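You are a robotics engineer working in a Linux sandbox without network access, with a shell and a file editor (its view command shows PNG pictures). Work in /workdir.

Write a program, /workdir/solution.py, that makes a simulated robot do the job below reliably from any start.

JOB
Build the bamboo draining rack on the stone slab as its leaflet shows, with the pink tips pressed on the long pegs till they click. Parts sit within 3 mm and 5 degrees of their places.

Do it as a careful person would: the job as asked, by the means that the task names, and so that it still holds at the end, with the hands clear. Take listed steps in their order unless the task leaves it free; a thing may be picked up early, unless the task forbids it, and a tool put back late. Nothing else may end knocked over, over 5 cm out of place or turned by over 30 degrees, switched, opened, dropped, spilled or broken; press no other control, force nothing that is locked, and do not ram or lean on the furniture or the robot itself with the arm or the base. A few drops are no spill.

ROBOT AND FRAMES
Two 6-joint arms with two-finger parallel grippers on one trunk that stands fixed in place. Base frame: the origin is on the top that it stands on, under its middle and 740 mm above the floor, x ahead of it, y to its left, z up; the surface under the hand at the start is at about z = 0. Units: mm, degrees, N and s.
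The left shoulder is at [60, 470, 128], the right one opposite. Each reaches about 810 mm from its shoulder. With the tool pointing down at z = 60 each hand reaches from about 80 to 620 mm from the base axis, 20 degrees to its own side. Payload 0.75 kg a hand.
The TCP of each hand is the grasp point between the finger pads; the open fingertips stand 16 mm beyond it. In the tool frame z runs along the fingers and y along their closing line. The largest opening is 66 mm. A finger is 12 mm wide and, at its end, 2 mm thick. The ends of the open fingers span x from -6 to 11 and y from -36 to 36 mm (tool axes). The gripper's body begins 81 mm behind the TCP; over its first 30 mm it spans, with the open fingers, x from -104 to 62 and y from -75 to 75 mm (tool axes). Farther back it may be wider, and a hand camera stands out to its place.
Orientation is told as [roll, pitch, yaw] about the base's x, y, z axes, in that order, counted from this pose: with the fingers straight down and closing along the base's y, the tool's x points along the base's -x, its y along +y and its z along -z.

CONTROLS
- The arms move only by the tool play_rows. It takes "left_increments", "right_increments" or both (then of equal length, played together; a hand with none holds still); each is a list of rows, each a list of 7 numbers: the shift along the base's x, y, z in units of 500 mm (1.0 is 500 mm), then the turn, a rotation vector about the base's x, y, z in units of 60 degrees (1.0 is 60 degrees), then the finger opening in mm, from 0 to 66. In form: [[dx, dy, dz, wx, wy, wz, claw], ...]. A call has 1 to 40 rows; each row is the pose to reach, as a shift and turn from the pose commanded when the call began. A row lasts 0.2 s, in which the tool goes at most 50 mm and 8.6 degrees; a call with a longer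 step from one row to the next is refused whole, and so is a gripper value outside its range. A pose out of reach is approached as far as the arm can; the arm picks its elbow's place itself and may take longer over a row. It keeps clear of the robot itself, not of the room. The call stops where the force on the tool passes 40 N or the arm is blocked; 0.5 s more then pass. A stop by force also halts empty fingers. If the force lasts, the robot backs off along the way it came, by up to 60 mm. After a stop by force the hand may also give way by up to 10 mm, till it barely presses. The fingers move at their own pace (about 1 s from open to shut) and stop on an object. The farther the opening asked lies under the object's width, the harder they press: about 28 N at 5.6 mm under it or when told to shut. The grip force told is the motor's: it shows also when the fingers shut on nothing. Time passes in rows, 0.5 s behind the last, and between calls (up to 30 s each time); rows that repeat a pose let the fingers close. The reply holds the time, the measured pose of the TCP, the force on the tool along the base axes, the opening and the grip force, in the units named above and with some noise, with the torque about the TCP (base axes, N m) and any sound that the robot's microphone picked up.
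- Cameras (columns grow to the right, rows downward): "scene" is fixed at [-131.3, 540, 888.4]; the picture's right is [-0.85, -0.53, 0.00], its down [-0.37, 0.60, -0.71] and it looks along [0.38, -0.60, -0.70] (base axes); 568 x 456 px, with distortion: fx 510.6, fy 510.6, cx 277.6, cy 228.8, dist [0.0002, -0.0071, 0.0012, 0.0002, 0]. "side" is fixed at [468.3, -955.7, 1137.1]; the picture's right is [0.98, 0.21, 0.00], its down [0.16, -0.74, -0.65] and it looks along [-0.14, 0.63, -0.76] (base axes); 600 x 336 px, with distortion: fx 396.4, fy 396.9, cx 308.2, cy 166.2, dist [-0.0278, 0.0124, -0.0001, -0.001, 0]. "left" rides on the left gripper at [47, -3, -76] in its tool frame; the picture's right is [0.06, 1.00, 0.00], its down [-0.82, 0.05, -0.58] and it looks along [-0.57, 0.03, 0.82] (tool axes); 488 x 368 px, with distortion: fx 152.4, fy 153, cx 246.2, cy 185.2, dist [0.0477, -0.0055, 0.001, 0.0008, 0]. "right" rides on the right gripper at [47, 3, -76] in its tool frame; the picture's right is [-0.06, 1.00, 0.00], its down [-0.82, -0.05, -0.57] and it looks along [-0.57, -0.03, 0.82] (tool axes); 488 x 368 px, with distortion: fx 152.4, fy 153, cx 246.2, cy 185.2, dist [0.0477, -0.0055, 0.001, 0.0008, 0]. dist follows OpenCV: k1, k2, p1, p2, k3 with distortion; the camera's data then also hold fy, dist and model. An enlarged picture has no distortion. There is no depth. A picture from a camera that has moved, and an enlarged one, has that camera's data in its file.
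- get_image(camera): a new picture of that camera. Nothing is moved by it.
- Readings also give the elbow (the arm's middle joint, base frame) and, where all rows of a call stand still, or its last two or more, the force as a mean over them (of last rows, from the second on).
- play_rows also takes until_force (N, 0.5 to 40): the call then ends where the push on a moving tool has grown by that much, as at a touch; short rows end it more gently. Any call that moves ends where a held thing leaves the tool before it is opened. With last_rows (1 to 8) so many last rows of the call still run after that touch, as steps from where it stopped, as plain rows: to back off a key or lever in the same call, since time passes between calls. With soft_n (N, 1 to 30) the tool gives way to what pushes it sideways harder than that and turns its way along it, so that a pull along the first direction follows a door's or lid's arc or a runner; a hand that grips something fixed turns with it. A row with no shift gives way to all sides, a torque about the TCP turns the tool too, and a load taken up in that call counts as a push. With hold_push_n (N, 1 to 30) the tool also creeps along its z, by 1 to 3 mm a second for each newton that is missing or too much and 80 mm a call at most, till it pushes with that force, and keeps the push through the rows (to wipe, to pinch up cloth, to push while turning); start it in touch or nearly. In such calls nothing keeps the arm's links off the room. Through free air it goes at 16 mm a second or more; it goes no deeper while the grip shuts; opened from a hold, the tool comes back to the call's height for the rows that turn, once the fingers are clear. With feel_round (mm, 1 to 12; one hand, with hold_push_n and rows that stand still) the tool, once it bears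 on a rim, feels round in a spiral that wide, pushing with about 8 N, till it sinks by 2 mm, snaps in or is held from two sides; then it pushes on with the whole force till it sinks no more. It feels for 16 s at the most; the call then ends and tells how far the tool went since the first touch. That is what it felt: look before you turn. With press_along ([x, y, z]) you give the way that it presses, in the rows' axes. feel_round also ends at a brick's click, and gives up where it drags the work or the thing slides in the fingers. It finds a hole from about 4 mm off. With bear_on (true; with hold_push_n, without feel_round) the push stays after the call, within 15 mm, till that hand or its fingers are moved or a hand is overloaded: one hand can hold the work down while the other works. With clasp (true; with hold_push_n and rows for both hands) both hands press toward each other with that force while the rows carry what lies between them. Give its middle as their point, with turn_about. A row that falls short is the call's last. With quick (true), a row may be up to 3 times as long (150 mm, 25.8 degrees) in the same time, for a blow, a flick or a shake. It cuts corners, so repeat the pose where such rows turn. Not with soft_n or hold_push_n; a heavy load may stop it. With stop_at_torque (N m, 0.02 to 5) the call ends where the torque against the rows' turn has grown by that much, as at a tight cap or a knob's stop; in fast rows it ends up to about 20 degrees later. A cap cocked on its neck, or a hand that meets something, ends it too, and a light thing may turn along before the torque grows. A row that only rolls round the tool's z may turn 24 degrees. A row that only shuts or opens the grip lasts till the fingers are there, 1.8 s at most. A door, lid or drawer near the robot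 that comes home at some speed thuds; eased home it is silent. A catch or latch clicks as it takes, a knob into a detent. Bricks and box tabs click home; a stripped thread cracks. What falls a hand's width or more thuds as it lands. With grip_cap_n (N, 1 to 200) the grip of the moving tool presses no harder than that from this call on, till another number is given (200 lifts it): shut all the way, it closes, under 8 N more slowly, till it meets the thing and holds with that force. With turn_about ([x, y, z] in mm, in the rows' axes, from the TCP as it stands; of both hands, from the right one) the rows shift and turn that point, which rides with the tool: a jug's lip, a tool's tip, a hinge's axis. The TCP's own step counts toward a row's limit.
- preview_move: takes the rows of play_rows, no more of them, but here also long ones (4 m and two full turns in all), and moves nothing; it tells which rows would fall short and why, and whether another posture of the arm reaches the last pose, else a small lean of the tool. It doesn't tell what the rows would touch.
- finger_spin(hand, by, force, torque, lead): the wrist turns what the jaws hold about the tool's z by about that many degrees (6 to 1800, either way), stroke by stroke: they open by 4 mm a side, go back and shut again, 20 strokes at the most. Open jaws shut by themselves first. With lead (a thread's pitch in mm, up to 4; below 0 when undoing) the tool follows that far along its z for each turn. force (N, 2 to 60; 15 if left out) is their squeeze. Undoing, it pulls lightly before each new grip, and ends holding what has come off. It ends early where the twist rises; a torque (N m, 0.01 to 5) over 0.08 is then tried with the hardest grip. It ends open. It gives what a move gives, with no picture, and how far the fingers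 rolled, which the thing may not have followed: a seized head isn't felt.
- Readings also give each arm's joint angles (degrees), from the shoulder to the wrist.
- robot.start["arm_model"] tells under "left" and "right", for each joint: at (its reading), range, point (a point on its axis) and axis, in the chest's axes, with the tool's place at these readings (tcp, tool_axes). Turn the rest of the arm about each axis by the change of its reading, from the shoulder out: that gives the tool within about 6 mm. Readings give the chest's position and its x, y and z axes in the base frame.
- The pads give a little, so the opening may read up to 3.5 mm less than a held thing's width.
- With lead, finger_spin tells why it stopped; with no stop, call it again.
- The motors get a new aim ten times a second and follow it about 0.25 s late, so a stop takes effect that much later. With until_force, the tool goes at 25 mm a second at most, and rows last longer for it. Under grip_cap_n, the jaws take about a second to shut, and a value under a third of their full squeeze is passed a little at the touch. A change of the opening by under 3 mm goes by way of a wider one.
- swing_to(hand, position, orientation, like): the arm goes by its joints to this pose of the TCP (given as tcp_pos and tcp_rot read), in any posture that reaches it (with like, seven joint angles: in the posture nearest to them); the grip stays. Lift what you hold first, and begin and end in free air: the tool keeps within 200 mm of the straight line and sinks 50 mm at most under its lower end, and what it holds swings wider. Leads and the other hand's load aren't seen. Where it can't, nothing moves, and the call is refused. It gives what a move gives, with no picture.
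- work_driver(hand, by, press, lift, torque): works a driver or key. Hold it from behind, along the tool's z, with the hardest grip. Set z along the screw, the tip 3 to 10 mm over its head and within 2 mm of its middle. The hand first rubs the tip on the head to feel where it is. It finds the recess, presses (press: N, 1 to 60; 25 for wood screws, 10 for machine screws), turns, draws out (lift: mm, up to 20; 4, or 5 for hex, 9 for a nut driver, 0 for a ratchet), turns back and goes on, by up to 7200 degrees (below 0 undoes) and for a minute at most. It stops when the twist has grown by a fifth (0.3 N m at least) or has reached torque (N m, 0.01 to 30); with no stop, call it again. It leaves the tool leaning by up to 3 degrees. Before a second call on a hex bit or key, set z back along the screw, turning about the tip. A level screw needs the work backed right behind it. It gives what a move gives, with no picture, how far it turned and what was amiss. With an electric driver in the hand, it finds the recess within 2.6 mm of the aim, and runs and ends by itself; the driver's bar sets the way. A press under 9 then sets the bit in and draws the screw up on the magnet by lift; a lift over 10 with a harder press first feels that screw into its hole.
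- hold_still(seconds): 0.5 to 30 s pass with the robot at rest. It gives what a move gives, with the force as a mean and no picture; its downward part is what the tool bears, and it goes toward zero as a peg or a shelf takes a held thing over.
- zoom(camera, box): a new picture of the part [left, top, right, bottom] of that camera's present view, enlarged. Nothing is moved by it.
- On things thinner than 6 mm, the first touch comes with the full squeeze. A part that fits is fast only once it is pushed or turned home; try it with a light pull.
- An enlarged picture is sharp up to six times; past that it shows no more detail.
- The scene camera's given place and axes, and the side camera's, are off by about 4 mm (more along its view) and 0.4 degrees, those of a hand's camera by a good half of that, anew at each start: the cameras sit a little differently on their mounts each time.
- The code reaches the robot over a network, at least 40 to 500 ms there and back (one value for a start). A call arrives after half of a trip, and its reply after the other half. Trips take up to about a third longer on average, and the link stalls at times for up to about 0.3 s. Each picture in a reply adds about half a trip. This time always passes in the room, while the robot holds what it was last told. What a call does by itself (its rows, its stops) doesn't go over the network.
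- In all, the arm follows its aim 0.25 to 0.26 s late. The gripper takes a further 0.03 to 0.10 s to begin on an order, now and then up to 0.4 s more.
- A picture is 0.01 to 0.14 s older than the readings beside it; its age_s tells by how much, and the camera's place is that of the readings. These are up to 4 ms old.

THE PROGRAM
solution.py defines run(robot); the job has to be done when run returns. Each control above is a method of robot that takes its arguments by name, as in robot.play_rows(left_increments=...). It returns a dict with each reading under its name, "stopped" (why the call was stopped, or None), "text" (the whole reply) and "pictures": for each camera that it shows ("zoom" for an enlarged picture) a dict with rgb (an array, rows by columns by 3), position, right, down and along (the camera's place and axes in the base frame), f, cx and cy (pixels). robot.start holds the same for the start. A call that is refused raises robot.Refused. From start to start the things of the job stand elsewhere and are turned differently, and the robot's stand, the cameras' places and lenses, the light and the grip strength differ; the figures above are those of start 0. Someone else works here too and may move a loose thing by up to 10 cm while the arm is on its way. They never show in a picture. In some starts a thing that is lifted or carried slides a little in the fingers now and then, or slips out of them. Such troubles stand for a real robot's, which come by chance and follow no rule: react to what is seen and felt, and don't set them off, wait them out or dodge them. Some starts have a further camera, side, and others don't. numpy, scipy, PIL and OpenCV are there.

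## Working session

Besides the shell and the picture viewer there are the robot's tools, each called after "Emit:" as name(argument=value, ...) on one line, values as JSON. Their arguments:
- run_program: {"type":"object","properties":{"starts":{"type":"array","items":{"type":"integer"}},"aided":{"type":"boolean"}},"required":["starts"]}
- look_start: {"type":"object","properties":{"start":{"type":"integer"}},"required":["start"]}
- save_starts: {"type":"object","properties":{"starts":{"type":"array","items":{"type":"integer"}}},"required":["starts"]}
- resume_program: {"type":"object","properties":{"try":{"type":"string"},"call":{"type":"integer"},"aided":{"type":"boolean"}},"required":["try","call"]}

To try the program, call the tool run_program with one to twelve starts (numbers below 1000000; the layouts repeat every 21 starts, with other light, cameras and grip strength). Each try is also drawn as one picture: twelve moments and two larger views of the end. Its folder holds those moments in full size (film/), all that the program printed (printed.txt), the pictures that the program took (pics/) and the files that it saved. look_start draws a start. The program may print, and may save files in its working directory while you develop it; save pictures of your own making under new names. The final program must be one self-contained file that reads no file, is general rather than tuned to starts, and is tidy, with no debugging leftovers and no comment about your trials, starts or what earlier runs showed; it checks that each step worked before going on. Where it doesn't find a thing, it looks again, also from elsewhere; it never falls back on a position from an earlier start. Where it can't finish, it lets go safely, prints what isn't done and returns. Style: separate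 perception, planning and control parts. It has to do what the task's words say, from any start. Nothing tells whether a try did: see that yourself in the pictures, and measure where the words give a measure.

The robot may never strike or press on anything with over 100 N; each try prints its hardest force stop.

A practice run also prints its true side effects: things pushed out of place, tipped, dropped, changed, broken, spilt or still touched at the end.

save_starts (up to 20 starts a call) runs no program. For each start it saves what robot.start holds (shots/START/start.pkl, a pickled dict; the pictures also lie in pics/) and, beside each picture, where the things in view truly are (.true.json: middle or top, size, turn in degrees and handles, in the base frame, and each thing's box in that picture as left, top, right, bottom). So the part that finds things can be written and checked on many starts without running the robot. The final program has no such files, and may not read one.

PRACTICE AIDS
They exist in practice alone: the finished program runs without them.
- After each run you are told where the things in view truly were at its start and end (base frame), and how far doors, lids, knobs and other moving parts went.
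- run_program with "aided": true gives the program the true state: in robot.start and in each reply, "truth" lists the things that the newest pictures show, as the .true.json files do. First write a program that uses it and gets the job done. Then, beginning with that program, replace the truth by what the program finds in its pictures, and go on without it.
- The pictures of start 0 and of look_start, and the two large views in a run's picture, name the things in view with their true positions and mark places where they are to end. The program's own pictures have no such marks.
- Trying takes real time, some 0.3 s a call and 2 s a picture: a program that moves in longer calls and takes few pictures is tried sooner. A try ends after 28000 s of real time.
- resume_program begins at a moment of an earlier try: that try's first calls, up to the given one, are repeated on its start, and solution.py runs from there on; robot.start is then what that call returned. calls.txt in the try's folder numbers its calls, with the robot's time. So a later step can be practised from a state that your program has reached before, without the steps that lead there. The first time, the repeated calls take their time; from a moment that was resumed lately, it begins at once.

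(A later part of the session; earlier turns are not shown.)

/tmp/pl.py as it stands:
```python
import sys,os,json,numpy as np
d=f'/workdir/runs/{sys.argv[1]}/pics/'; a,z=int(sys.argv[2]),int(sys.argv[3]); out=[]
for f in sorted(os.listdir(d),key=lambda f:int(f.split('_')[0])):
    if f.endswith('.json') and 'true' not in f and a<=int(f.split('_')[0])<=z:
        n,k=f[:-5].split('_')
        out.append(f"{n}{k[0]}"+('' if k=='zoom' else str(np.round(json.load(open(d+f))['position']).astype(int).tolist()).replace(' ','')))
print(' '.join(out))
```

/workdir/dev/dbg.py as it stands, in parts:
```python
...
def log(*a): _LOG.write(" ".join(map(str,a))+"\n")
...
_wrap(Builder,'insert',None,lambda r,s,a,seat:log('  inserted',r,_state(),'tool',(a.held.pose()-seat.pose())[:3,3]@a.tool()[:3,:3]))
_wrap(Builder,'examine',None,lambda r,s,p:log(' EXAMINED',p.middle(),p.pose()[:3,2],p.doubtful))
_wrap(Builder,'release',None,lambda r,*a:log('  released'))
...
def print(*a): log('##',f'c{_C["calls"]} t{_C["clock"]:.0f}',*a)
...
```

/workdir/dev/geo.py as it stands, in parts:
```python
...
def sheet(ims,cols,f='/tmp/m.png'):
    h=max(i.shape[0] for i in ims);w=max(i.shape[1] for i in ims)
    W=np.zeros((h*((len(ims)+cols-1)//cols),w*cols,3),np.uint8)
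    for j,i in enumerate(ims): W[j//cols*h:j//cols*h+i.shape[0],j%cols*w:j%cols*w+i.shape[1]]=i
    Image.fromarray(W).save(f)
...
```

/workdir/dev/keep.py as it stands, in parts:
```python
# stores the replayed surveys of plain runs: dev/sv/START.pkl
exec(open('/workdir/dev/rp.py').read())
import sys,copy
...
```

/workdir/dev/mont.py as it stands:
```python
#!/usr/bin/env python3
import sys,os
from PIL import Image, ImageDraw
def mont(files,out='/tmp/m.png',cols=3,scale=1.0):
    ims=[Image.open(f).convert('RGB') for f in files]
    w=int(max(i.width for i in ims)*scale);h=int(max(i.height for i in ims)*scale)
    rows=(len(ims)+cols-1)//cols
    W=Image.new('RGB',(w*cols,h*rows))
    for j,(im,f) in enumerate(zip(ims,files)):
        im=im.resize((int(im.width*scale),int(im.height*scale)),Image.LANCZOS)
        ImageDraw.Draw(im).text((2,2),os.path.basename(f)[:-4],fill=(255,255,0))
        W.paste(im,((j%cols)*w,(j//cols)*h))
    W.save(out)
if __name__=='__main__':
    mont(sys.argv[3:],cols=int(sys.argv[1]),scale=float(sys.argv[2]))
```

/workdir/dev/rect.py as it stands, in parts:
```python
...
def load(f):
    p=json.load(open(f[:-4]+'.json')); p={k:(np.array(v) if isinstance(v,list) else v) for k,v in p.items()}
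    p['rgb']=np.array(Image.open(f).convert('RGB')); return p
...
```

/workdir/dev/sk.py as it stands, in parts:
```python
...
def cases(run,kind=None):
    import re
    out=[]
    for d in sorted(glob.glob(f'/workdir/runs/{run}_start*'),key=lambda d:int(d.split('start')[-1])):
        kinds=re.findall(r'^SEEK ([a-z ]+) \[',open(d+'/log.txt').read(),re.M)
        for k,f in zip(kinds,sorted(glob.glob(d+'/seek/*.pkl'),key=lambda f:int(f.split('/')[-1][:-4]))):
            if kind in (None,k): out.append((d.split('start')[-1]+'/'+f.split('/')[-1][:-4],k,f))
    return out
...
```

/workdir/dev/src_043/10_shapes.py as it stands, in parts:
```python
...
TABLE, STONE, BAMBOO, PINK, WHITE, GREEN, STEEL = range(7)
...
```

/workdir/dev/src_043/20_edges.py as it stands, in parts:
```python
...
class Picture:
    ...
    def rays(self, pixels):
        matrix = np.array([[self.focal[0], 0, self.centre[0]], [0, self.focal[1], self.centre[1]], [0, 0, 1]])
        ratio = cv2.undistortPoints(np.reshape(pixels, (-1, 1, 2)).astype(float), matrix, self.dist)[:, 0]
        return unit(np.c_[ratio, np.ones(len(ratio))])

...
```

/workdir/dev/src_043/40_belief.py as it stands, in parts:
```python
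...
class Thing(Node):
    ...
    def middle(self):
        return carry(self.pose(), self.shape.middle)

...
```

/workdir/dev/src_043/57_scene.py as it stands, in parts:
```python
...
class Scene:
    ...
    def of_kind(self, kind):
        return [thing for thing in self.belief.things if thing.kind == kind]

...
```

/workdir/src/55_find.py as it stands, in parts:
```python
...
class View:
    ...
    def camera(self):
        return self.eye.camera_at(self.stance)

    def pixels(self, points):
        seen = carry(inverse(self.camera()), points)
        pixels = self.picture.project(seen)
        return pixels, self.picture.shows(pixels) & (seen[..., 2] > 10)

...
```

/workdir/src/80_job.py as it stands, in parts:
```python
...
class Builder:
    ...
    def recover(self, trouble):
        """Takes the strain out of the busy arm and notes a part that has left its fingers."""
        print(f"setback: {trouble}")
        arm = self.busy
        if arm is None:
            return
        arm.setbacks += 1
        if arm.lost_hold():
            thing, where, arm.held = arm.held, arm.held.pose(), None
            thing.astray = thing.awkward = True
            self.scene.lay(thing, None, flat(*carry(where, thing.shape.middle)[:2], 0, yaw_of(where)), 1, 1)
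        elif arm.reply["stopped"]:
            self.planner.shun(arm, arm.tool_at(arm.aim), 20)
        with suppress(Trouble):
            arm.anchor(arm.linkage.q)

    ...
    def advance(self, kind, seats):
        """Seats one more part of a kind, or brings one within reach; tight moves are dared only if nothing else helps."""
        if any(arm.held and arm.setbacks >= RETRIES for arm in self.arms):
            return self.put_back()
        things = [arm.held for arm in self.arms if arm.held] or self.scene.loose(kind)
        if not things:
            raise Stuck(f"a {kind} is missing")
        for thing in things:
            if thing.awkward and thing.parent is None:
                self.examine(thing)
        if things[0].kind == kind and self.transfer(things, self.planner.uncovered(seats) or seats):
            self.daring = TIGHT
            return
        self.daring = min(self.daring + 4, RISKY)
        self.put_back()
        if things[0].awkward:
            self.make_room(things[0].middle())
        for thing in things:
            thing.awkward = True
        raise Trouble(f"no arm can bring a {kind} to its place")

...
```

```bash
cd /workdir; for k in 24 25 26 27 28 98; do echo "-- $k"; grep -a '^DROP\|^##\|FOUND\|^STUCK\|EXAMINED' runs/046_start$k/log.txt | grep -av 'slipped out' | sed 's/ \[(.*//; s/setback: //; s/## //; s/ t[0-9]* / /; s/the //g; s/\[ */[/g; s/  */ /g; s/\([0-9][0-9]\)\.[0-9]*/\1/g; s/ False//; s/ \[\]//; s/EXAMINED/EX/; s/no arm can bring a//; s/to its place/NOARM/' | cut -c1-52 | awk '{k=substr($0,1,3)} k==" EX" && $0==l {next} k==" EX"{l=$0} {print}' | tr '\n' '|' | cut -c1-2300; echo; done
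```

```text
-- 24
DROP long peg c340 [370 -225 135]| FOUND [381 -211 6. ] [-1. 0. -0.]| EX [381 -211 6. ] [-0.1 1. -0. ]|DROP long peg c404 [324 -160 134 ]| FOUND [330 -129 6. ] [-1. 0. -0.]| EX [330 -129 6. ] [-0.19 0.98 -0. ]|c517 tip isn't where it was| FOUND [549 -493 9.25] [-0. 0. 1.]|DROP tip c534 [400 -263 188 ]| FOUND [440 -375 35] [-1. 0. 0.01]| EX [440 -375 34] [0.14 0.99 0.02]|DROP tip c604 [529 -484 74]| FOUND [529 -483 9.25] [0. -0. 1.]| EX [529 -482 9.25] [0. -0. 1.]|DROP tip c655 [245 -395 190]| FOUND [273 -296 8.5 ] [-1. 0. 0.]| EX [272 -296 8.5 ] [-0.31 0.95 0. ]|c692 right arm was stopped: stopped in row 2 (right | EX [272 -296 8.5 ] [-0.32 0.95 0. ]| EX [418 -229 8.5 ] [-0.86 -0.52 0. ]| EX [416 -229 9.25] [0. -0. 1.]|DROP short peg c799 [316 -308 220]| FOUND [258 -393 18] [-0.93 0. -0.37]| EX [258 -393 18] [-0.93 -0.03 -0.37]| EX [369 -261 6. ] [0.5 0.86 -0. ]|DROP cup c962 [223 -153 233]| FOUND [388 -128 21 ] [-1. -0. 0.]| EX [388 -128 21 ] [0.9 0.43 0. ]| EX [411 -280 52 ] [0. -0. 1.]|

-- 25
DROP rail c122 [475 -171 75 ]| FOUND [474 -171 12 ] [-0. 0. 1.]| EX [474 -171 12 ] [-0. -0. 1.]|DROP bar c228 [283 99 91]| FOUND [271 124 10 ] [-0. 1. 0.]| EX [271 124 10 ] [1. -0.05 0. ]| EX [250 140 72 ] [0.01 -1. 0. ]|c323 left arm doesn't get to its aim|c484 right arm doesn't get to its aim|DROP tip c546 [296 -46 185]| FOUND [256 -96 53] [0.01 0.01 1. ]| EX [257 -96 54] [-0. -0. 1.]|DROP tip c620 [612 -401 205]| FOUND [612 -401 9.25] [-0. -0. 1.]| EX [612 -401 9.25] [0. -0. 1.]|DROP tip c675 [352 -431 191]| FOUND [201 -485 9.72] [-0.71 0. -0.71]| EX [201 -485 9.72] [-0.69 0.17 -0.71]|c768  tip NOARM|c777  tip NOARM|c786  tip NOARM|c795  tip NOARM|c804  tip NOARM| EX [201 -485 9.72] [-0.69 0.16 -0.71]|c813  tip NOARM| EX [201 -485 9.72] [-0.69 0.17 -0.71]|c822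  tip NOARM|c831  tip NOARM|c840  tip NOARM|c849  tip NOARM|c858  tip NOARM|c867  tip NOARM|c876  tip NOARM|c885  tip NOARM| EX [202 -485 9.72] [-0.69 0.17 -0.71]|c894  tip NOARM| EX [201 -485 9.72] [-0.69 0.17 -0.71]|c903  tip NOARM|c912  tip NOARM|c921  tip NOARM|c930  tip NOARM|c939  tip NOARM|c948  tip NOARM| EX [202 -485 9.72] [-0.69 0.17 -0.71]|c957  tip NOARM|c966  tip NOARM| EX [201 -485 9.72] [-0.69 0.17 -0.71]|c975  tip NOARM| EX [202 -485 9.72] [-0.69 0.17 -0.71]|c984  tip NOARM| EX [201 -485 9.72] [-0.69 0.17 -0.71]|c993  tip NOARM|c1002  tip NOARM|STUCK tip too many setbacks with a tip|DROP short peg c1046 [192 -106 121]| FOUND [206 -147 40 ] [0. -0. 1.]| EX [206 -147 40 ] [-0. -0. 1.]|

-- 26
DROP bar c228 [356 105 77]| FOUND [373 118 10 ] [0. -1. 0.]| EX [373 118 10 ] [1. -0.07 0. ]| EX [111 -0.75 72 ] [0.51 -0.86 -0. ]|DROP tip c477 [110 -222 131]| FOUND [112 -233 8.5 ] [-1. -0. 0.]| EX [112 -233 8.5 ] [0.12 -0.99 0. ]| EX [124 -61 9.25] [-0. -0. 1.]|DROP tip c578 [511 -236 182]| FOUND [539 -313 9.72] [-0.71 0. -0.71]| EX [539 -313 9.72] [0.48 0.52 -0.71]| EX [482 -366 8.5 ] [0.5 -0.87 0. ]| EX [487 -360 9.25] [0. -0. 1.]|DROP tip c701 [431 -348 193]|STUCK tip a tip can't be found|DROP short peg c805 [213 -94 154]| FOUND [131 -195 6. ] [-1. -0. 0.]| EX [131 -195 6. ] [-0.33 0.94 0. ]|DROP short peg c921 [382 -136 121]| FOUND [393 -163 6. ] [-1. 0. 0.]| EX [393 -163 6. ] [0.16 -0.99 0. ]|c941  short peg NOARM|c953 right arm doesn't get to its aim| EX [393 -164 6. ] [0.17 -0.98 -0. ]|c964 right arm doesn't get to its aim| EX [393 -164 6. ] [0.17 -0.99 -0. ]| EX [150 -98 6. ] [-0.86 -0.51 -0. ]|c1029 right arm was stopped: stopped in row 11 (righ| FOUND [581 -444 52 ] [-0. 0. 1.]| EX [581 -444 52 ] [0. -0. 1.]|

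-- 27
 FOUND [225 -131 25] [-0. 0.02 1. ]| EX [225 -131 25] [-0.02 -0. 1. ]|DROP plate c276 [286 44 92 ]| FOUND [364 66 14] [-0. -0.25 0.97]| EX [364 66 14] [0.14 0.21 0.97]|c310 left arm was stopped: stopped in row 19 (left h| FOUND [215 36 36] [0.43 0. 0.91]| EX [215 36 36] [-0.16 0.39 0.91]|DROP long peg c376 [360 -205 213]| FOUND [500 -314 6. ] [-1. -0. -0.]| EX [500 -315 6. ] [0.08 1. -0. ]|c419 slab isn't where it was| FOUND [299 -136 8.99] [-0. 0. 1.]|c433 slab isn't where it was| FOUND [299 -136 8.99] [-0. 0. 1.]|DROP long peg c472 [368 -266 142]| FOUND [501 -323 6. ] [-1. 0. 0.]| EX [500 -323 6. ] [0.26 0.97 0. ]| EX [91 -99 6. ] [-0.51 -0.86 0. ]|DROP long peg c565 [386 -74 143]| FOUND [503 14 6. ] [-1. 0. 0.]| EX [503 14 6. ] [-0.12 0.99 0. ]|c608 left arm fell short of its aim|DROP long peg c646 [422 -287 135]| FOUND [429 -429 6. ] [-1. -0. 0.]| EX [429 -429 6. ] [-0.16 -0.99 0. ]| EX [127 0.6 6. ] [0.51 0.86 -0. ]|c736 tip isn't where it was| FOUND [92 -91 9.25] [0. -0. 1.]|DROP tip c759 [271 -72 173]| FOUND [143 -126 8.5 ] [-1. -0. 0.]| EX [144 -126 8.5 ] [0.85 0.52 -0. ]| EX [483 -463 9.25] [0. -0. 1.]|DROP tip c863 [186 -14 183]| FOUND [449 -396 9.25] [0. 0. 1.]| EX [450 -396 9.25] [-0. -0. 1.]|DROP tip c993 [341 -54 186]| FOUND [318 -68 24] [-0.67 0.12 -0.73]| EX [319 -68 25] [0.66 -0.2 -0.72]|c1031 tip isn't where it was|STUCK tip a tip can't be found|c1277 short peg isn't where it was| FOUND [375 -427 45] [0.1 0.09 0.99]|DROP short peg c1324 [252 -185 122 ]| FOUND [328 -195 51] [-0.52 -0.02 0.85]| EX [328 -195 51] [-0. -0.52 0.85]|

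-- 28
DROP rail c112 [493 -119 51]| FOUND [494 -118 12 ] [-0. 0. 1.]| EX [494 -118 12 ] [-0. -0. 1.]|c124 rail isn't where it was| FOUND [435 -101 12 ] [-0. 0. 1.]| EX [435 -101 12 ] [-0. -0. 1.]|DROP long peg c400 [358 -280 235]| FOUND [351 -358 38] [-0.97 -0.01 0.23]| EX [355 -358 35] [0.94 0.29 -0.19]|c431 long peg isn't where it was| FOUND [355 -358 35] [-0.99 0.01 -0.14]| EX [355 -358 34] [0.95 0.29 -0.13]|c465 long peg has slid in fingers|c494 long peg isn't where it was| FOUND [374 -331 68] [-0.1 -0.07 0.99]|DROP tip c537 [526 -199 183]| FOUND [480 -372 9.72] [-0.71 0. -0.71]| EX [480 -372 9.72] [-0.32 -0.63 -0.71]| EX [129 -59 8.5 ] [0.5 0.87 0. ]|DROP tip c637 [461 -418 163]| FOUND [459 -418 9.25] [0. -0. 1.]| EX [460 -418 9.25] [0. 0. 1.]|DROP tip c688 [339 -29 184]| FOUND [297 -68 23] [-1. 0. 0.02]| EX [298 -69 23] [0.1 -0.99 0.04]| EX [297 -69 24] [0.1 -0.99 0.02]|c763  tip NOARM| EX [298 -68 23] [0.12 -0.99 0.03]|c774  tip NOARM| EX [298 -68 23] [0.11 -0.99 0.03]|c787  tip NOARM|c800  tip NOARM| EX [298 -68 23 ] [0.11 -0.99 0.03]|c813  tip NOARM| EX [298 -69 23] [0.1 -0.99 0.04]|c826  tip NOARM| EX [298 -68 23] [0.1 -0.99 0.04]|c839  tip NOARM| EX [298 -68 23] [0.11 -0.99 0.02]|c852  tip NOARM| EX [298 -68 23] [0.1 -0.99 0.05]|c865  tip NOARM| EX [298 -68 23] [0.11 -0.99 0.04]|c878  tip NOARM| EX [298 -68 24] [0.11 -0.99 0.01]|c891  tip NOARM| EX [298 -68 23] [0.11 -0.99 0.03]|c904  tip NOARM| EX [298 -68 23] [0.1 -0.99 0.04]|c917  tip NOARM| EX [298 -68 23] [0.11 -0.99 0.04]|c930  tip NOARM|c943  tip NOARM| EX [298 -68 23] [0.1 -0.99 0.03]|c956  tip NOARM| EX [298 -68 23] [0.1 -0.99 0.05]|c969  tip NOARM| EX [298 -68 23] [0.1 -0.99 0.04]|c982  tip NOARM| EX [298 -68 23 ] [0.1 -0.99 0.04]|c995  tip NOARM| EX [298 -68 23] [0.11 -0.99 0.04]|c1008  tip NOARM| EX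 [298 -68 23] [0.1 -0.99 0.05]|c1021  tip NOARM| EX [298 -68 23] [0.1 -0.99 0.04]|c1034  tip NOARM| EX [298 -68 23] [0.11 -0.99 0.04]|c1047  tip NOARM| EX [298 -68 23] [0.1 -0.99 0.04]|c1060  tip NOARM|c1073  tip NOARM| EX [298 -68 23] [0.1 -0.99 0.05]|c1086  tip NOARM|STUCK tip too many setbacks with a tip|DROP short peg c1187 [185 -67 168]| FOUND [270 -77 49] [-1. -0. 0.]| EX [270 -77 49] [0.14 0.99 0. ]|c1219  short peg NOARM|c1220  short peg NOARM|c1221  short peg NOARM|c1222  short peg NOARM| E

-- 98
c279 plate isn't where it was| FOUND [174 -104 7. ] [0. 0. 1.]|DROP long peg c360 [305 -381 138]| FOUND [306 -379 68] [0.01 0.01 1. ]|DROP tip c494 [198 -247 102]| FOUND [198 -249 9.25] [-0. -0. 1.]| EX [198 -249 9.25] [0. 0. 1.]|DROP tip c545 [587 -375 74]| FOUND [586 -374 9.25] [-0. -0. 1.]| EX [586 -374 9.25] [0. 0. 1.]|DROP tip c597 [117 -292 105]| FOUND [118 -290 9.25] [0. 0. 1.]| EX [118 -289 9.25] [-0. 0. 1.]|DROP short peg c653 [197 -99 117]| FOUND [196 -98 40 ] [0. 0. 1.]| EX [196 -98 40 ] [0. -0. 1.]|DROP short peg c729 [310 -438 100 ]| FOUND [312 -437 45] [0.01 0. 1. ]|DROP cup c803 [238 -208 132 ]| FOUND [151 -208 52 ] [0. -0. 1.]| EX [151 -208 52 ] [-0. 0. 1.]|
```

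```bash
cd /workdir; grep -a -n -B9 -A3 'c692 .*stopped' runs/046_start24/log.txt | cut -c1-200; echo; grep -a -A14 'PICK c102' runs/046_start27/log.txt | cut -c1-170;  awk '/c1031/,/STUCK/' runs/046_start27/log.txt | grep -a frames | cut -c1-130 | head -12;  awk '/DROP tip c701/,/STUCK/' runs/046_start26/log.txt | grep -a frames | cut -c1-130; python3 /tmp/pl.py 046_start26 700 730;python3 /tmp/pl.py 046_start27 1020 1050; python3 /tmp/pl.py 046_start24 684 694
```

```text
754-   merit tip [ 271.55 -295.63    9.25] [-0. -0. -1.] [ 0.2  -0.11]
755- EXAMINED [ 272.96 -296.34    8.5 ] [-0.31  0.95  0.  ] False
756-PICK c685 t1207 right tip at [ 276. -305.    9.] cost 21.1 tilt 80 yaw 103 spin -330 aside -0 at [ 4. -2.  7.] tool [ 0.15 -0.5  -0.85]
757-    look 688 r f152 0.0s ra9 ra9 ba9 ba8 ba9 ho9 L8 L9 L9 ti9
758-    look 689 r f446 0.0s ho9 ti8
759-   glide w36.5 F[-8. -6. 20.] off[0.55 2.1  6.63] dq [-0.27  1.39  0.17 -0.67 -0.56  1.23]
760-   glide w36.9 F[-18. -11.  33.] off[0.63 2.09 6.59] dq [-0.65  1.21  0.11  0.16 -0.93 -0.2 ]
761-   !! 692 stopped in row 2 (right hand): the force on the tool passed its limit at 48 N (the readings are from after the stop); the commanded pose is now the measured one ['stopped in row 2 (right
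762-  recover w36.9 F[-1. -1.  4.] off[0.64 2.29 6.99]
763:## c692 t1230 setback: the right arm was stopped: stopped in row 2 (right hand): the force on the tool passed its limit at 48 N (the readings are from after the stop); the commanded pose is now th
764-== checkpoint 693 tip
765-    look 696 r f152 0.1s ra9 ra9 pl9 ba9 ba4 ba7 ba9 ho9 S9 S9 S9 ti9
766-    look 700 r f152 0.1s sl9 ra8 ra9 pl9 ba8 ba4 ba8 ho9 L9 L8 L9 L9 S9 S9 S9 S9 ti9 ti8 ti4 ti9

PICK c1027 t1914 right tip at [ 437. -395.    0.] cost 2.9 tilt 18 yaw 165 spin -30 aside -0 at [ 0. -0.  4.] tool [-0.31 -0.   -0.95]
    look 1030 r f152 0.0s ra8 ho9 S3 ti0
    look 1030 r f152 0.0s ti0
    look 1031 r f463 0.1s ho9 ti0
  recover w37.2 F[0. 1. 2.] off[1.9  2.38 4.31]
## c1031 t1922 setback: the tip isn't where it was
SEEK tip [ 437.2  -395.03    0.  ] []
    look 1035 r f152 0.1s ra8 pl9 ba7 ho1 S9 S2 cu8 ti0
    look 1036 r f462 0.0s ho0 S0 ti0
    look 1036 r f462 0.0s ti0
   frames 0.1s
    look 1039 r f152 0.1s ho9 S9 S9 S0 cu4 ti0
    look 1040 r f465 0.1s ho1 S9 S9 S0 ti0
    look 1040 r f465 0.0s ti0
   frames 0.1s
   frames 0.1s
   frames 0.1s
   frames 0.1s
   frames 0.1s
   frames 0.1s
   frames 1.3s
   frames 0.4s
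   frames 0.5s
   frames 0.5s
   frames 0.5s
   frames 0.5s
   frames 0.1s
   frames 0.1s
   frames 0.2s
   frames 0.2s
   frames 0.3s
   frames 1.3s
   frames 0.4s
   frames 0.4s
   frames 0.4s
   frames 0.5s
   frames 0.5s
700r[470,-285,62] 701z 709r[467,-285,72] 712r[441,-370,271] 713z 716r[378,-291,263] 717z 722r[434,-372,133] 723z 729r[308,-88,267] 730z
1022r[500,-430,132] 1023z 1030r[254,-60,268] 1031z 1034r[254,-59,256] 1035z 1037z 1046z
686r[236,-134,273] 687z 690r[235,-136,262] 691z 693z
```

```bash
cd /workdir; ls runs/046_start26/film | tr '\n' ' '; awk '/DROP tip c863/,/FOUND/' runs/046_start27/log.txt | grep -a 'frames\|FOUND' | cut -c1-130; grep -a 'merit tip' runs/046_start27/log.txt | head -5; python3 dev/mont.py 2 0.8 $(ls runs/046_start26/film/* | tail -2) $(ls runs/046_start27/film/* | tail -2)
```

```text
00_0s.png 01_52s.png 02_98s.png 03_170s.png 04_282s.png 05_396s.png 06_615s.png 07_812s.png 08_1006s.png 09_1238s.png 10_1448s.png 11_1795s.png    frames 0.2s [ 324. -186.   23.][-0.  0.  1.] [ 305. -151.   53.][-0. -0. -1.]
   frames 0.2s
   frames 0.1s
   frames 0.1s
   frames 0.1s
   frames 1.8s [ 450. -397.   10.][-0.1  0.   1. ]
 FOUND [ 449.1  -396.15    9.25] [0. 0. 1.] []
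   merit tip [ 209.42 -342.19    9.25]  [1.   0.82]
   merit tip [ 149.7  -114.68    9.25]  [1.   0.88]
   merit tip [ 147.76 -168.57    9.25]  [0.95 0.62]
   merit tip [ 441.78 -392.79    9.25]  [0.95 0.9 ]
   merit tip [ 92.77 -91.     9.25]  [1.  0.9]
```

View /tmp/m.png

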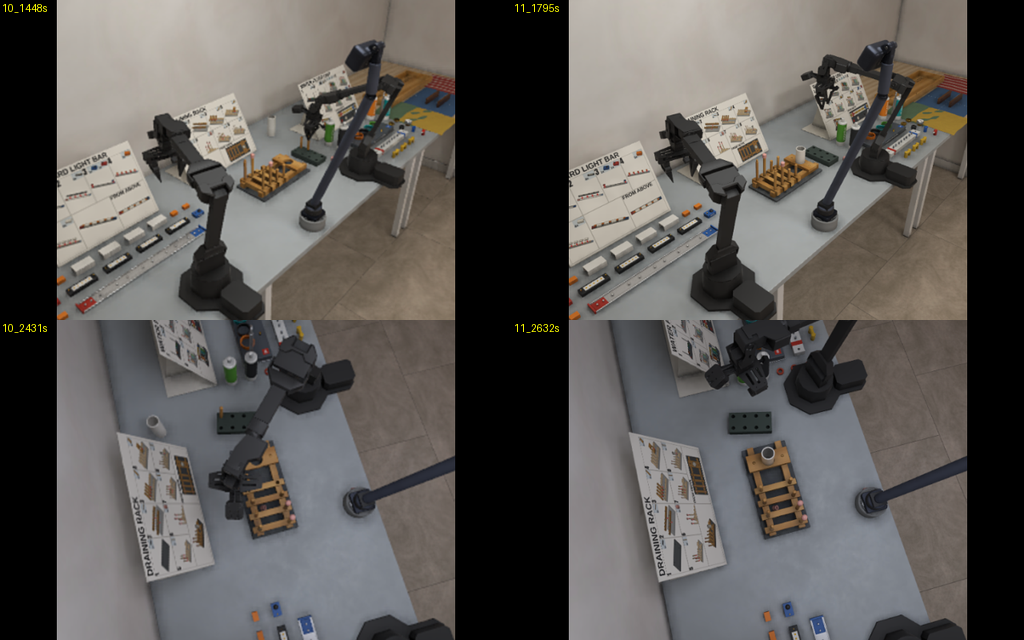

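```bash
cd /workdir; cat > /tmp/pk.py <<'E'
exec(open('/workdir/dev/rp.py').read())
ims=[]
for run,f in (('046_start26',-1),('046_start27',-1)):
    name,k,f=[c for c in cases('046','tip') if c[0].startswith(run[-2:])][f]
    b,t,was,views,tr=load(f); known=[x.middle() for x in b.scene.of_kind('tip') if x is not t]; print(name,len(views),np.round(known))
    for i,v in enumerate(views):
        m=((v.materials[PINK]>.4)&(v.picture.hidden==0)).astype(np.uint8); n,lab,st,c=cv2.connectedComponentsWithStats(m); kp=v.pixels(np.array(known))[0]
        for j in range(1,n):
            if st[j,4]<6 or np.linalg.norm(kp-c[j],axis=1).min()<12: continue
            cam=v.camera(); ray=cam[:3,:3]@v.picture.rays(c[j])[0]; p=cam[:3,3]+ray*(9-cam[2,3])/ray[2]
            if ray[2]<0 and -100<p[0]<900 and -750<p[1]<300:
                print(' ',i,st[j,4],p.round(),end=''); im=cv2.resize(cv2.getRectSubPix(v.picture.rgb,(50,50),tuple(c[j])),(130,130),interpolation=cv2.INTER_CUBIC); cv2.putText(im,f'{name[:2]} {p[0]:.0f},{p[1]:.0f}',(2,12),0,.42,(255,255,0)); ims.append(im)
    print()
sheet(ims[:48],12)
E
python3 /tmp/pk.py | cut -c1-900; cp /tmp/m.png /tmp/m1.png; python3 dev/mont.py 3 0.7 runs/046_start24/ov/688.jpg runs/046_start24/ov/689.jpg runs/046_start24/ov/696.jpg
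```

```text
26/703 18 [[ 203. -449.    9.]
 [ 347.  -45.  145.]
 [ 247.  -45.  146.]]
  0 59 [ 159. -646.    9.]  0 67 [ 164. -576.    9.]  0 47 [ 160. -553.    9.]  0 43 [ 164. -564.    9.]  0 23 [ 429. -687.    9.]  0 41 [ 685. -281.    9.]  1 16 [ 394. -658.    9.]  1 7 [774. -15.   9.]  1 28 [883. 135.   9.]  3 45 [ 795. -105.    9.]  3 7 [757. -98.   9.]  3 8 [897.  -3.   9.]  4 21 [ 713. -260.    9.]  4 9 [738.  62.   9.]  5 58 [ 686. -282.    9.]  5 29 [755. 119.   9.]  5 6 [883.  83.   9.]  6 14 [ 394. -698.    9.]  6 30 [ 429. -717.    9.]  6 27 [ 437. -696.    9.]  6 31 [ 490. -742.    9.]  6 13 [637. 161.   9.]  6 23 [662. 172.   9.]  6 8 [666.  38.   9.]  6 25 [669. 203.   9.]  6 9 [671.  56.   9.]  6 28 [ 687. -285.    9.]  7 27 [ 429. -691.    9.]  7 16 [ 513. -716.    9.]  7 35 [ 686. -282.    9.]  9 10 [708.  47.   9.]  9 20 [ 783. -249.    9.]  10 15 [749. 114.   9.]  10 6 [743. 104.   9.]  10 11 [771. 101.   9.]  11 6 [ -19. -561.    9.]  11 26 [ 159. -5
27/1032 18 [[319. -69.  25.]
 [249. -47. 145.]
 [250.  -2. 145.]]
  0 48 [ 163. -577.    9.]  0 32 [ 160. -552.    9.]  0 41 [ 161. -565.    9.]  0 22 [ 422. -691.    9.]  0 6 [ 714. -255.    9.]  1 112 [ -5. -50.   9.]  1 13 [ 771. -135.    9.]  1 7 [437. 293.   9.]  1 7 [732.  18.   9.]  1 9 [764.  -8.   9.]  1 8 [774.  14.   9.]  1 34 [884.  -3.   9.]  1 9 [780. 190.   9.]  2 44 [ -4. -49.   9.]  3 148 [ -5. -52.   9.]  3 8 [ 552. -209.    9.]  3 17 [ 624. -219.    9.]  3 10 [ 552. -188.    9.]  3 15 [ 624. -197.    9.]  3 41 [784. -98.   9.]  3 27 [740. -77.   9.]  3 41 [796. -79.   9.]  3 35 [752. -59.   9.]  4 9 [ 703. -375.    9.]  4 17 [ 730. -218.    9.]  4 8 [ 706. -201.    9.]  4 17 [ 736. -207.    9.]  4 6 [ 712. -189.    9.]  4 11 [743. 117.   9.]  5 10 [ 661. -325.    9.]  5 6 [ 678. -158.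    9.]  5 8 [648. -15.   9.]  5 9 [656.   7.   9.]  5 9 [677. -21.   9.]  5 12 [682.   1.   9.]  5 40 [755. -22.   9.]  5 7 [879. -92.   9.]  5 6 [894.
```

View /tmp/m1.png

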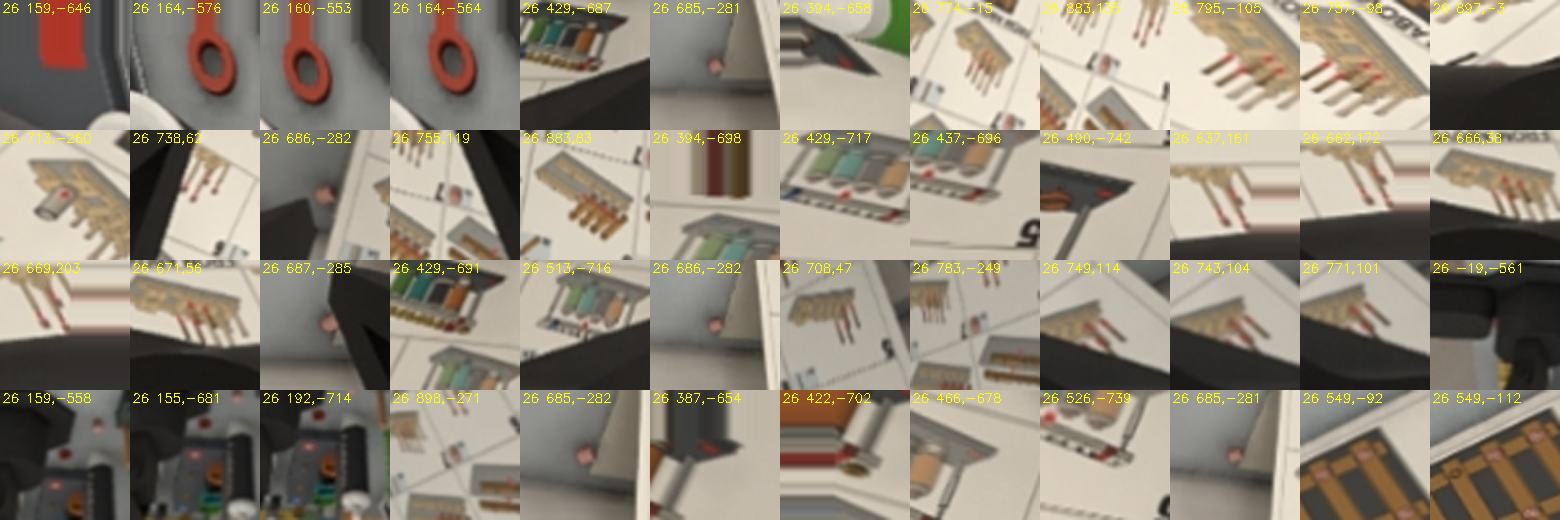

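View /tmp/m.png

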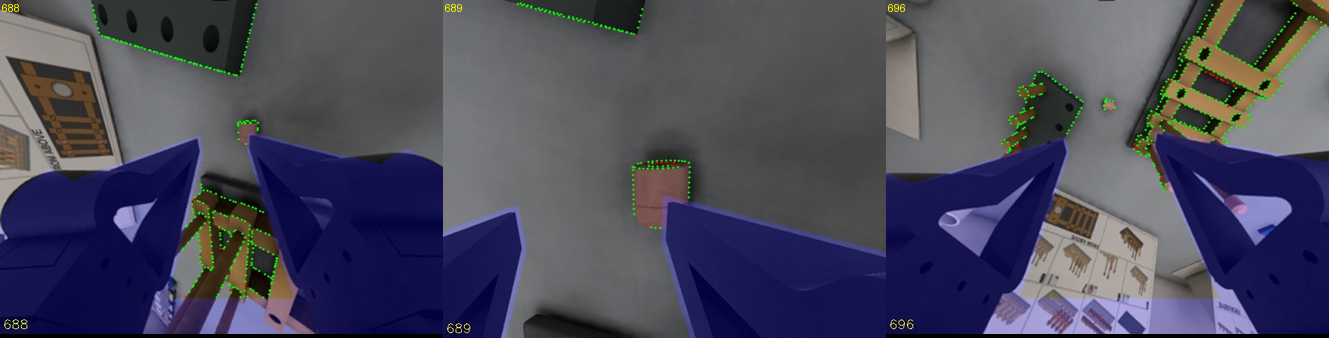

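```bash
cd /workdir; python3 - <<'E'
import re,glob,numpy as np
R=[]
for f in glob.glob('runs/046_*/log.txt')+glob.glob('runs/034_*/log.txt')+glob.glob('runs/032_*/log.txt'):
    ctx=''
    for l in open(f,errors='ignore'):
        if l.startswith('PICK'): ctx=f[5:17]+' '+l[5:].split(' yaw')[0]+' '+l.split('tool')[-1].strip()
        m=re.match(r'\s+glide w\S+ F\[(.*?)\] off\[(.*?)\]',l)
        if m: R.append((np.array(m[1].split(),float),np.array(m[2].split(),float),ctx))
F=np.array([np.linalg.norm(r[0]) for r in R]); M=np.array([np.linalg.norm(r[1]*(1,1,.5)) for r in R])
print(len(R),np.percentile(F,[50,90,99,99.8]),np.percentile(M,[50,90,99]))
for r,f,m in zip(R,F,M):
    if f>17 or m>4.5: print(r[0],r[1].round(1),r[2][:120])
E
grep -a -B6 "doesn't get to its aim" runs/046_start25/log.txt | cut -c1-150 | grep -v look; grep -a -B5 'c419 \|c608 ' runs/046_start27/log.txt | cut -c1-170
```

```text
1431 [ 1.41421356  3.31662479 18.5310385  34.08371097] [1.21141446 2.72765925 4.24065583]
[-8. -6. 20.] [0.6 2.1 6.6] 046_start24/ c685 t1207 right tip at [ 276. -305.    9.] cost 21.1 tilt 80 [ 0.15 -0.5  -0.85]
[-18. -11.  33.] [0.6 2.1 6.6] 046_start24/ c685 t1207 right tip at [ 276. -305.    9.] cost 21.1 tilt 80 [ 0.15 -0.5  -0.85]
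[-3. -2. 12.] [1.9 1.4 7.8] 046_start26/ c944 t1534 right short peg at [ 387. -124.    6.] cost 25.4 tilt 60 [ 0.43 -0.5  -0.75]
[-3. -3. 17.] [2.  1.4 7.6] 046_start26/ c944 t1534 right short peg at [ 387. -124.    6.] cost 25.4 tilt 60 [ 0.43 -0.5  -0.75]
[-4. -3. 22.] [2.  1.6 7.5] 046_start26/ c944 t1534 right short peg at [ 387. -124.    6.] cost 25.4 tilt 60 [ 0.43 -0.5  -0.75]
[ 2. -1. 11.] [ 3.3 -0.4  8.2] 046_start26/ c956 t1575 right short peg at [ 387. -125.    6.] cost 25.5 tilt 60 [ 0.43 -0.5  -0.75]
[-1. -3. 14.] [ 3.3 -0.4  8.1] 046_start26/ c956 t1575 right short peg at [ 387. -125.    6.] cost 25.5 tilt 60 [ 0.43 -0.5  -0.75]
[-2. -4. 18.] [ 3.5 -0.3  8. ] 046_start26/ c956 t1575 right short peg at [ 387. -125.    6.] cost 25.5 tilt 60 [ 0.43 -0.5  -0.75]
[-0. -6. 23.] [ 3.6 -0.2  7.9] 046_start26/ c956 t1575 right short peg at [ 387. -125.    6.] cost 25.5 tilt 60 [ 0.43 -0.5  -0.75]
[-0. -4. 27.] [0.2 2.9 3.1] 034_start63/ c535 t935 right tip at [ 110. -367.    9.] cost 24.3 tilt 40 [ 0.77  0.   -0.64]
[-2. -4. 38.] [0.3 3.  2.9] 034_start63/ c535 t935 right tip at [ 110. -367.    9.] cost 24.3 tilt 40 [ 0.77  0.   -0.64]
[-1.  5. 20.] [-0.1  1.8  1.6] 034_start63/ c599 t1109 right tip at [ 117. -368.    9.] cost 16.3 tilt 50 [ 0.63 -0.17 -0.75]
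[-1.  9. 23.] [-0.1  1.8  1.6] 034_start63/ c599 t1109 right tip at [ 117. -368.    9.] cost 16.3 tilt 50 [ 0.63 -0.17 -0.75]
[-3. -3. 18.] [0.  1.  3.2] 034_start73/ c537 t948 right tip at [ 234. -248.   24.] cost 32.7 tilt 40 [ 0.64 -0.58 -0.5 ]
[-7. -8. 16.] [-1.9  0.6  3.8] 034_start73/ c596 t1135 right tip at [ 231. -179.   23.] cost 37.1 tilt 100 [-0.17  0.57 -0.8 ]
[-10.  -8.  21.] [-2.1  0.7  4.1] 034_start73/ c596 t1135 right tip at [ 231. -179.   23.] cost 37.1 tilt 100 [-0.17  0.57 -0.8 ]
[-13. -10.  28.] [-2.2  0.7  3.9] 034_start73/ c596 t1135 right tip at [ 231. -179.   23.] cost 37.1 tilt 100 [-0.17  0.57 -0.8 ]
[-1. -3. 34.] [5.8 2.8 8.1] 032_start52/ c543 t972 right tip at [ 203. -501.    0.] cost 36.2 tilt 40 [ 0.64  0.   -0.77]
[-1. -1. 34.] [6.1 2.9 7.8] 032_start52/ c553 t1018 right tip at [ 202. -501.    0.] cost 39.2 tilt 40 [ 0.64  0.   -0.77]
[ 1. -2. 34.] [6.6 2.2 7.6] 032_start52/ c562 t1057 right tip at [ 202. -501.    0.] cost 42.2 tilt 40 [ 0.64  0.   -0.77]
[-2.  1. -2.] [-4.  -1.4 -4. ] 032_start56/ c328 t576 right long peg at [ 313. -377.    6.] cost 0.4 tilt 12 [-0.21  0.   -0.98]
[-2. -0. -2.] [-4.7 -1.4 -1.9] 032_start56/ c590 t1072 right short peg at [ 320. -439.    6.] cost 0.4 tilt 0 [ 0.  0. -1.]
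   glide w19.1 F[ 1. -3. -0.] err[ 0.24 -1.9  18.17 -0.42 -0.19 -0.13] dq [ 0.05  0.05  0.18 -0.07  0.23 -0.01]
   glide w19.1 F[-1.  5. -1.] err[ 0.01  1.28 14.9   0.26  0.07 -0.12] dq [-0.04  0.03 -0.34  0.    0.09 -0.14]
   glide w19.1 F[ 1. -4.  0.] err[ 0.61 -1.65 19.19 -0.4  -0.09  0.15] dq [-0.02  0.01  0.49  0.03 -0.11  0.11]
   glide w19.1 F[ 1. -4. -1.] err[-0.84  2.06 10.94  0.46  0.05 -0.13] dq [ 0.05 -0.08 -0.92 -0.11  0.55  0.08]
  recover w19.1 F[ 1. -4. -1.] err[-0.84  2.06 10.94  0.46  0.05 -0.13]
## c323 t604 setback: the left arm doesn't get to its aim
--
   glide w10.6 F[-0.  0. -1.] err[-2.07 -1.26 22.21 -0.18  0.48  0.13] dq [ 0.07 -0.16 -0.5  -0.04  0.15  0.21]
   glide w10.6 F[ 1.  2. -1.] err[ 1.57 -1.15 26.24 -0.11 -0.14 -0.09] dq [ 0.1  -0.13  0.14  0.15  0.08 -0.01]
   glide w10.6 F[-1. -2. -2.] err[-0.19 -1.88 26.76 -0.28  0.11 -0.33] dq [ 0.03 -0.05  0.15  0.29 -0.32 -0.33]
   glide w10.6 F[1. 3. 2.] err[ 3.6   1.68 28.31  0.32 -0.54 -0.02] dq [ 0.03 -0.11  0.43 -0.11  0.29  0.02]
  recover w10.6 F[1. 3. 2.] err[ 3.6   1.68 28.31  0.32 -0.54 -0.02]
## c484 t911 setback: the right arm doesn't get to its aim
 INSERT [-90. -50.  20.] stretch 0.90 w10.5 F[-2. -1.  1.] err[ 0.1  -1.15 45.02 -0.16  0.41 -0.33]
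    look 419 r f152 0.0s L9 ti9
    look 419 r f443 0.0s ba9 L9 ti7
   SIGHT2 long peg 1.00 slid [ 0.31  0.02 -0.23  0.01 -0.34 -0.03]
  recover w10.5 F[-2. -1.  1.] err[ 0.65 -1.12 45.28 -0.05  0.75 -0.33]
## c419 t731 setback: the slab isn't where it was
--
   glide w31.7 F[-2.  2.  8.] off[ 0.39 -1.76  5.03] dq [ 0.06  0.33  0.22  0.14 -0.08 -0.12]
   glide w31.7 F[-0.  0.  8.] off[ 0.28 -1.67  5.04] dq [ 0.09  0.43 -0.03  0.13  0.24 -0.01]
   glide w31.6 F[-2.  1.  8.] off[ 0.5  -1.65  4.9 ] dq [-0.01  0.21  0.48  0.32 -0.46 -0.05]
  held [ 4.12  0.12  0.65  0.46  0.41 -0.27] w10.4 F[-0.  0.  7.] off[-1.14 -3.37  2.32]
  recover w10.4 F[ 4. -2. -2.] off[ -3.33   0.01 -19.12]
## c608 t1115 setback: the left arm fell short of its aim
```

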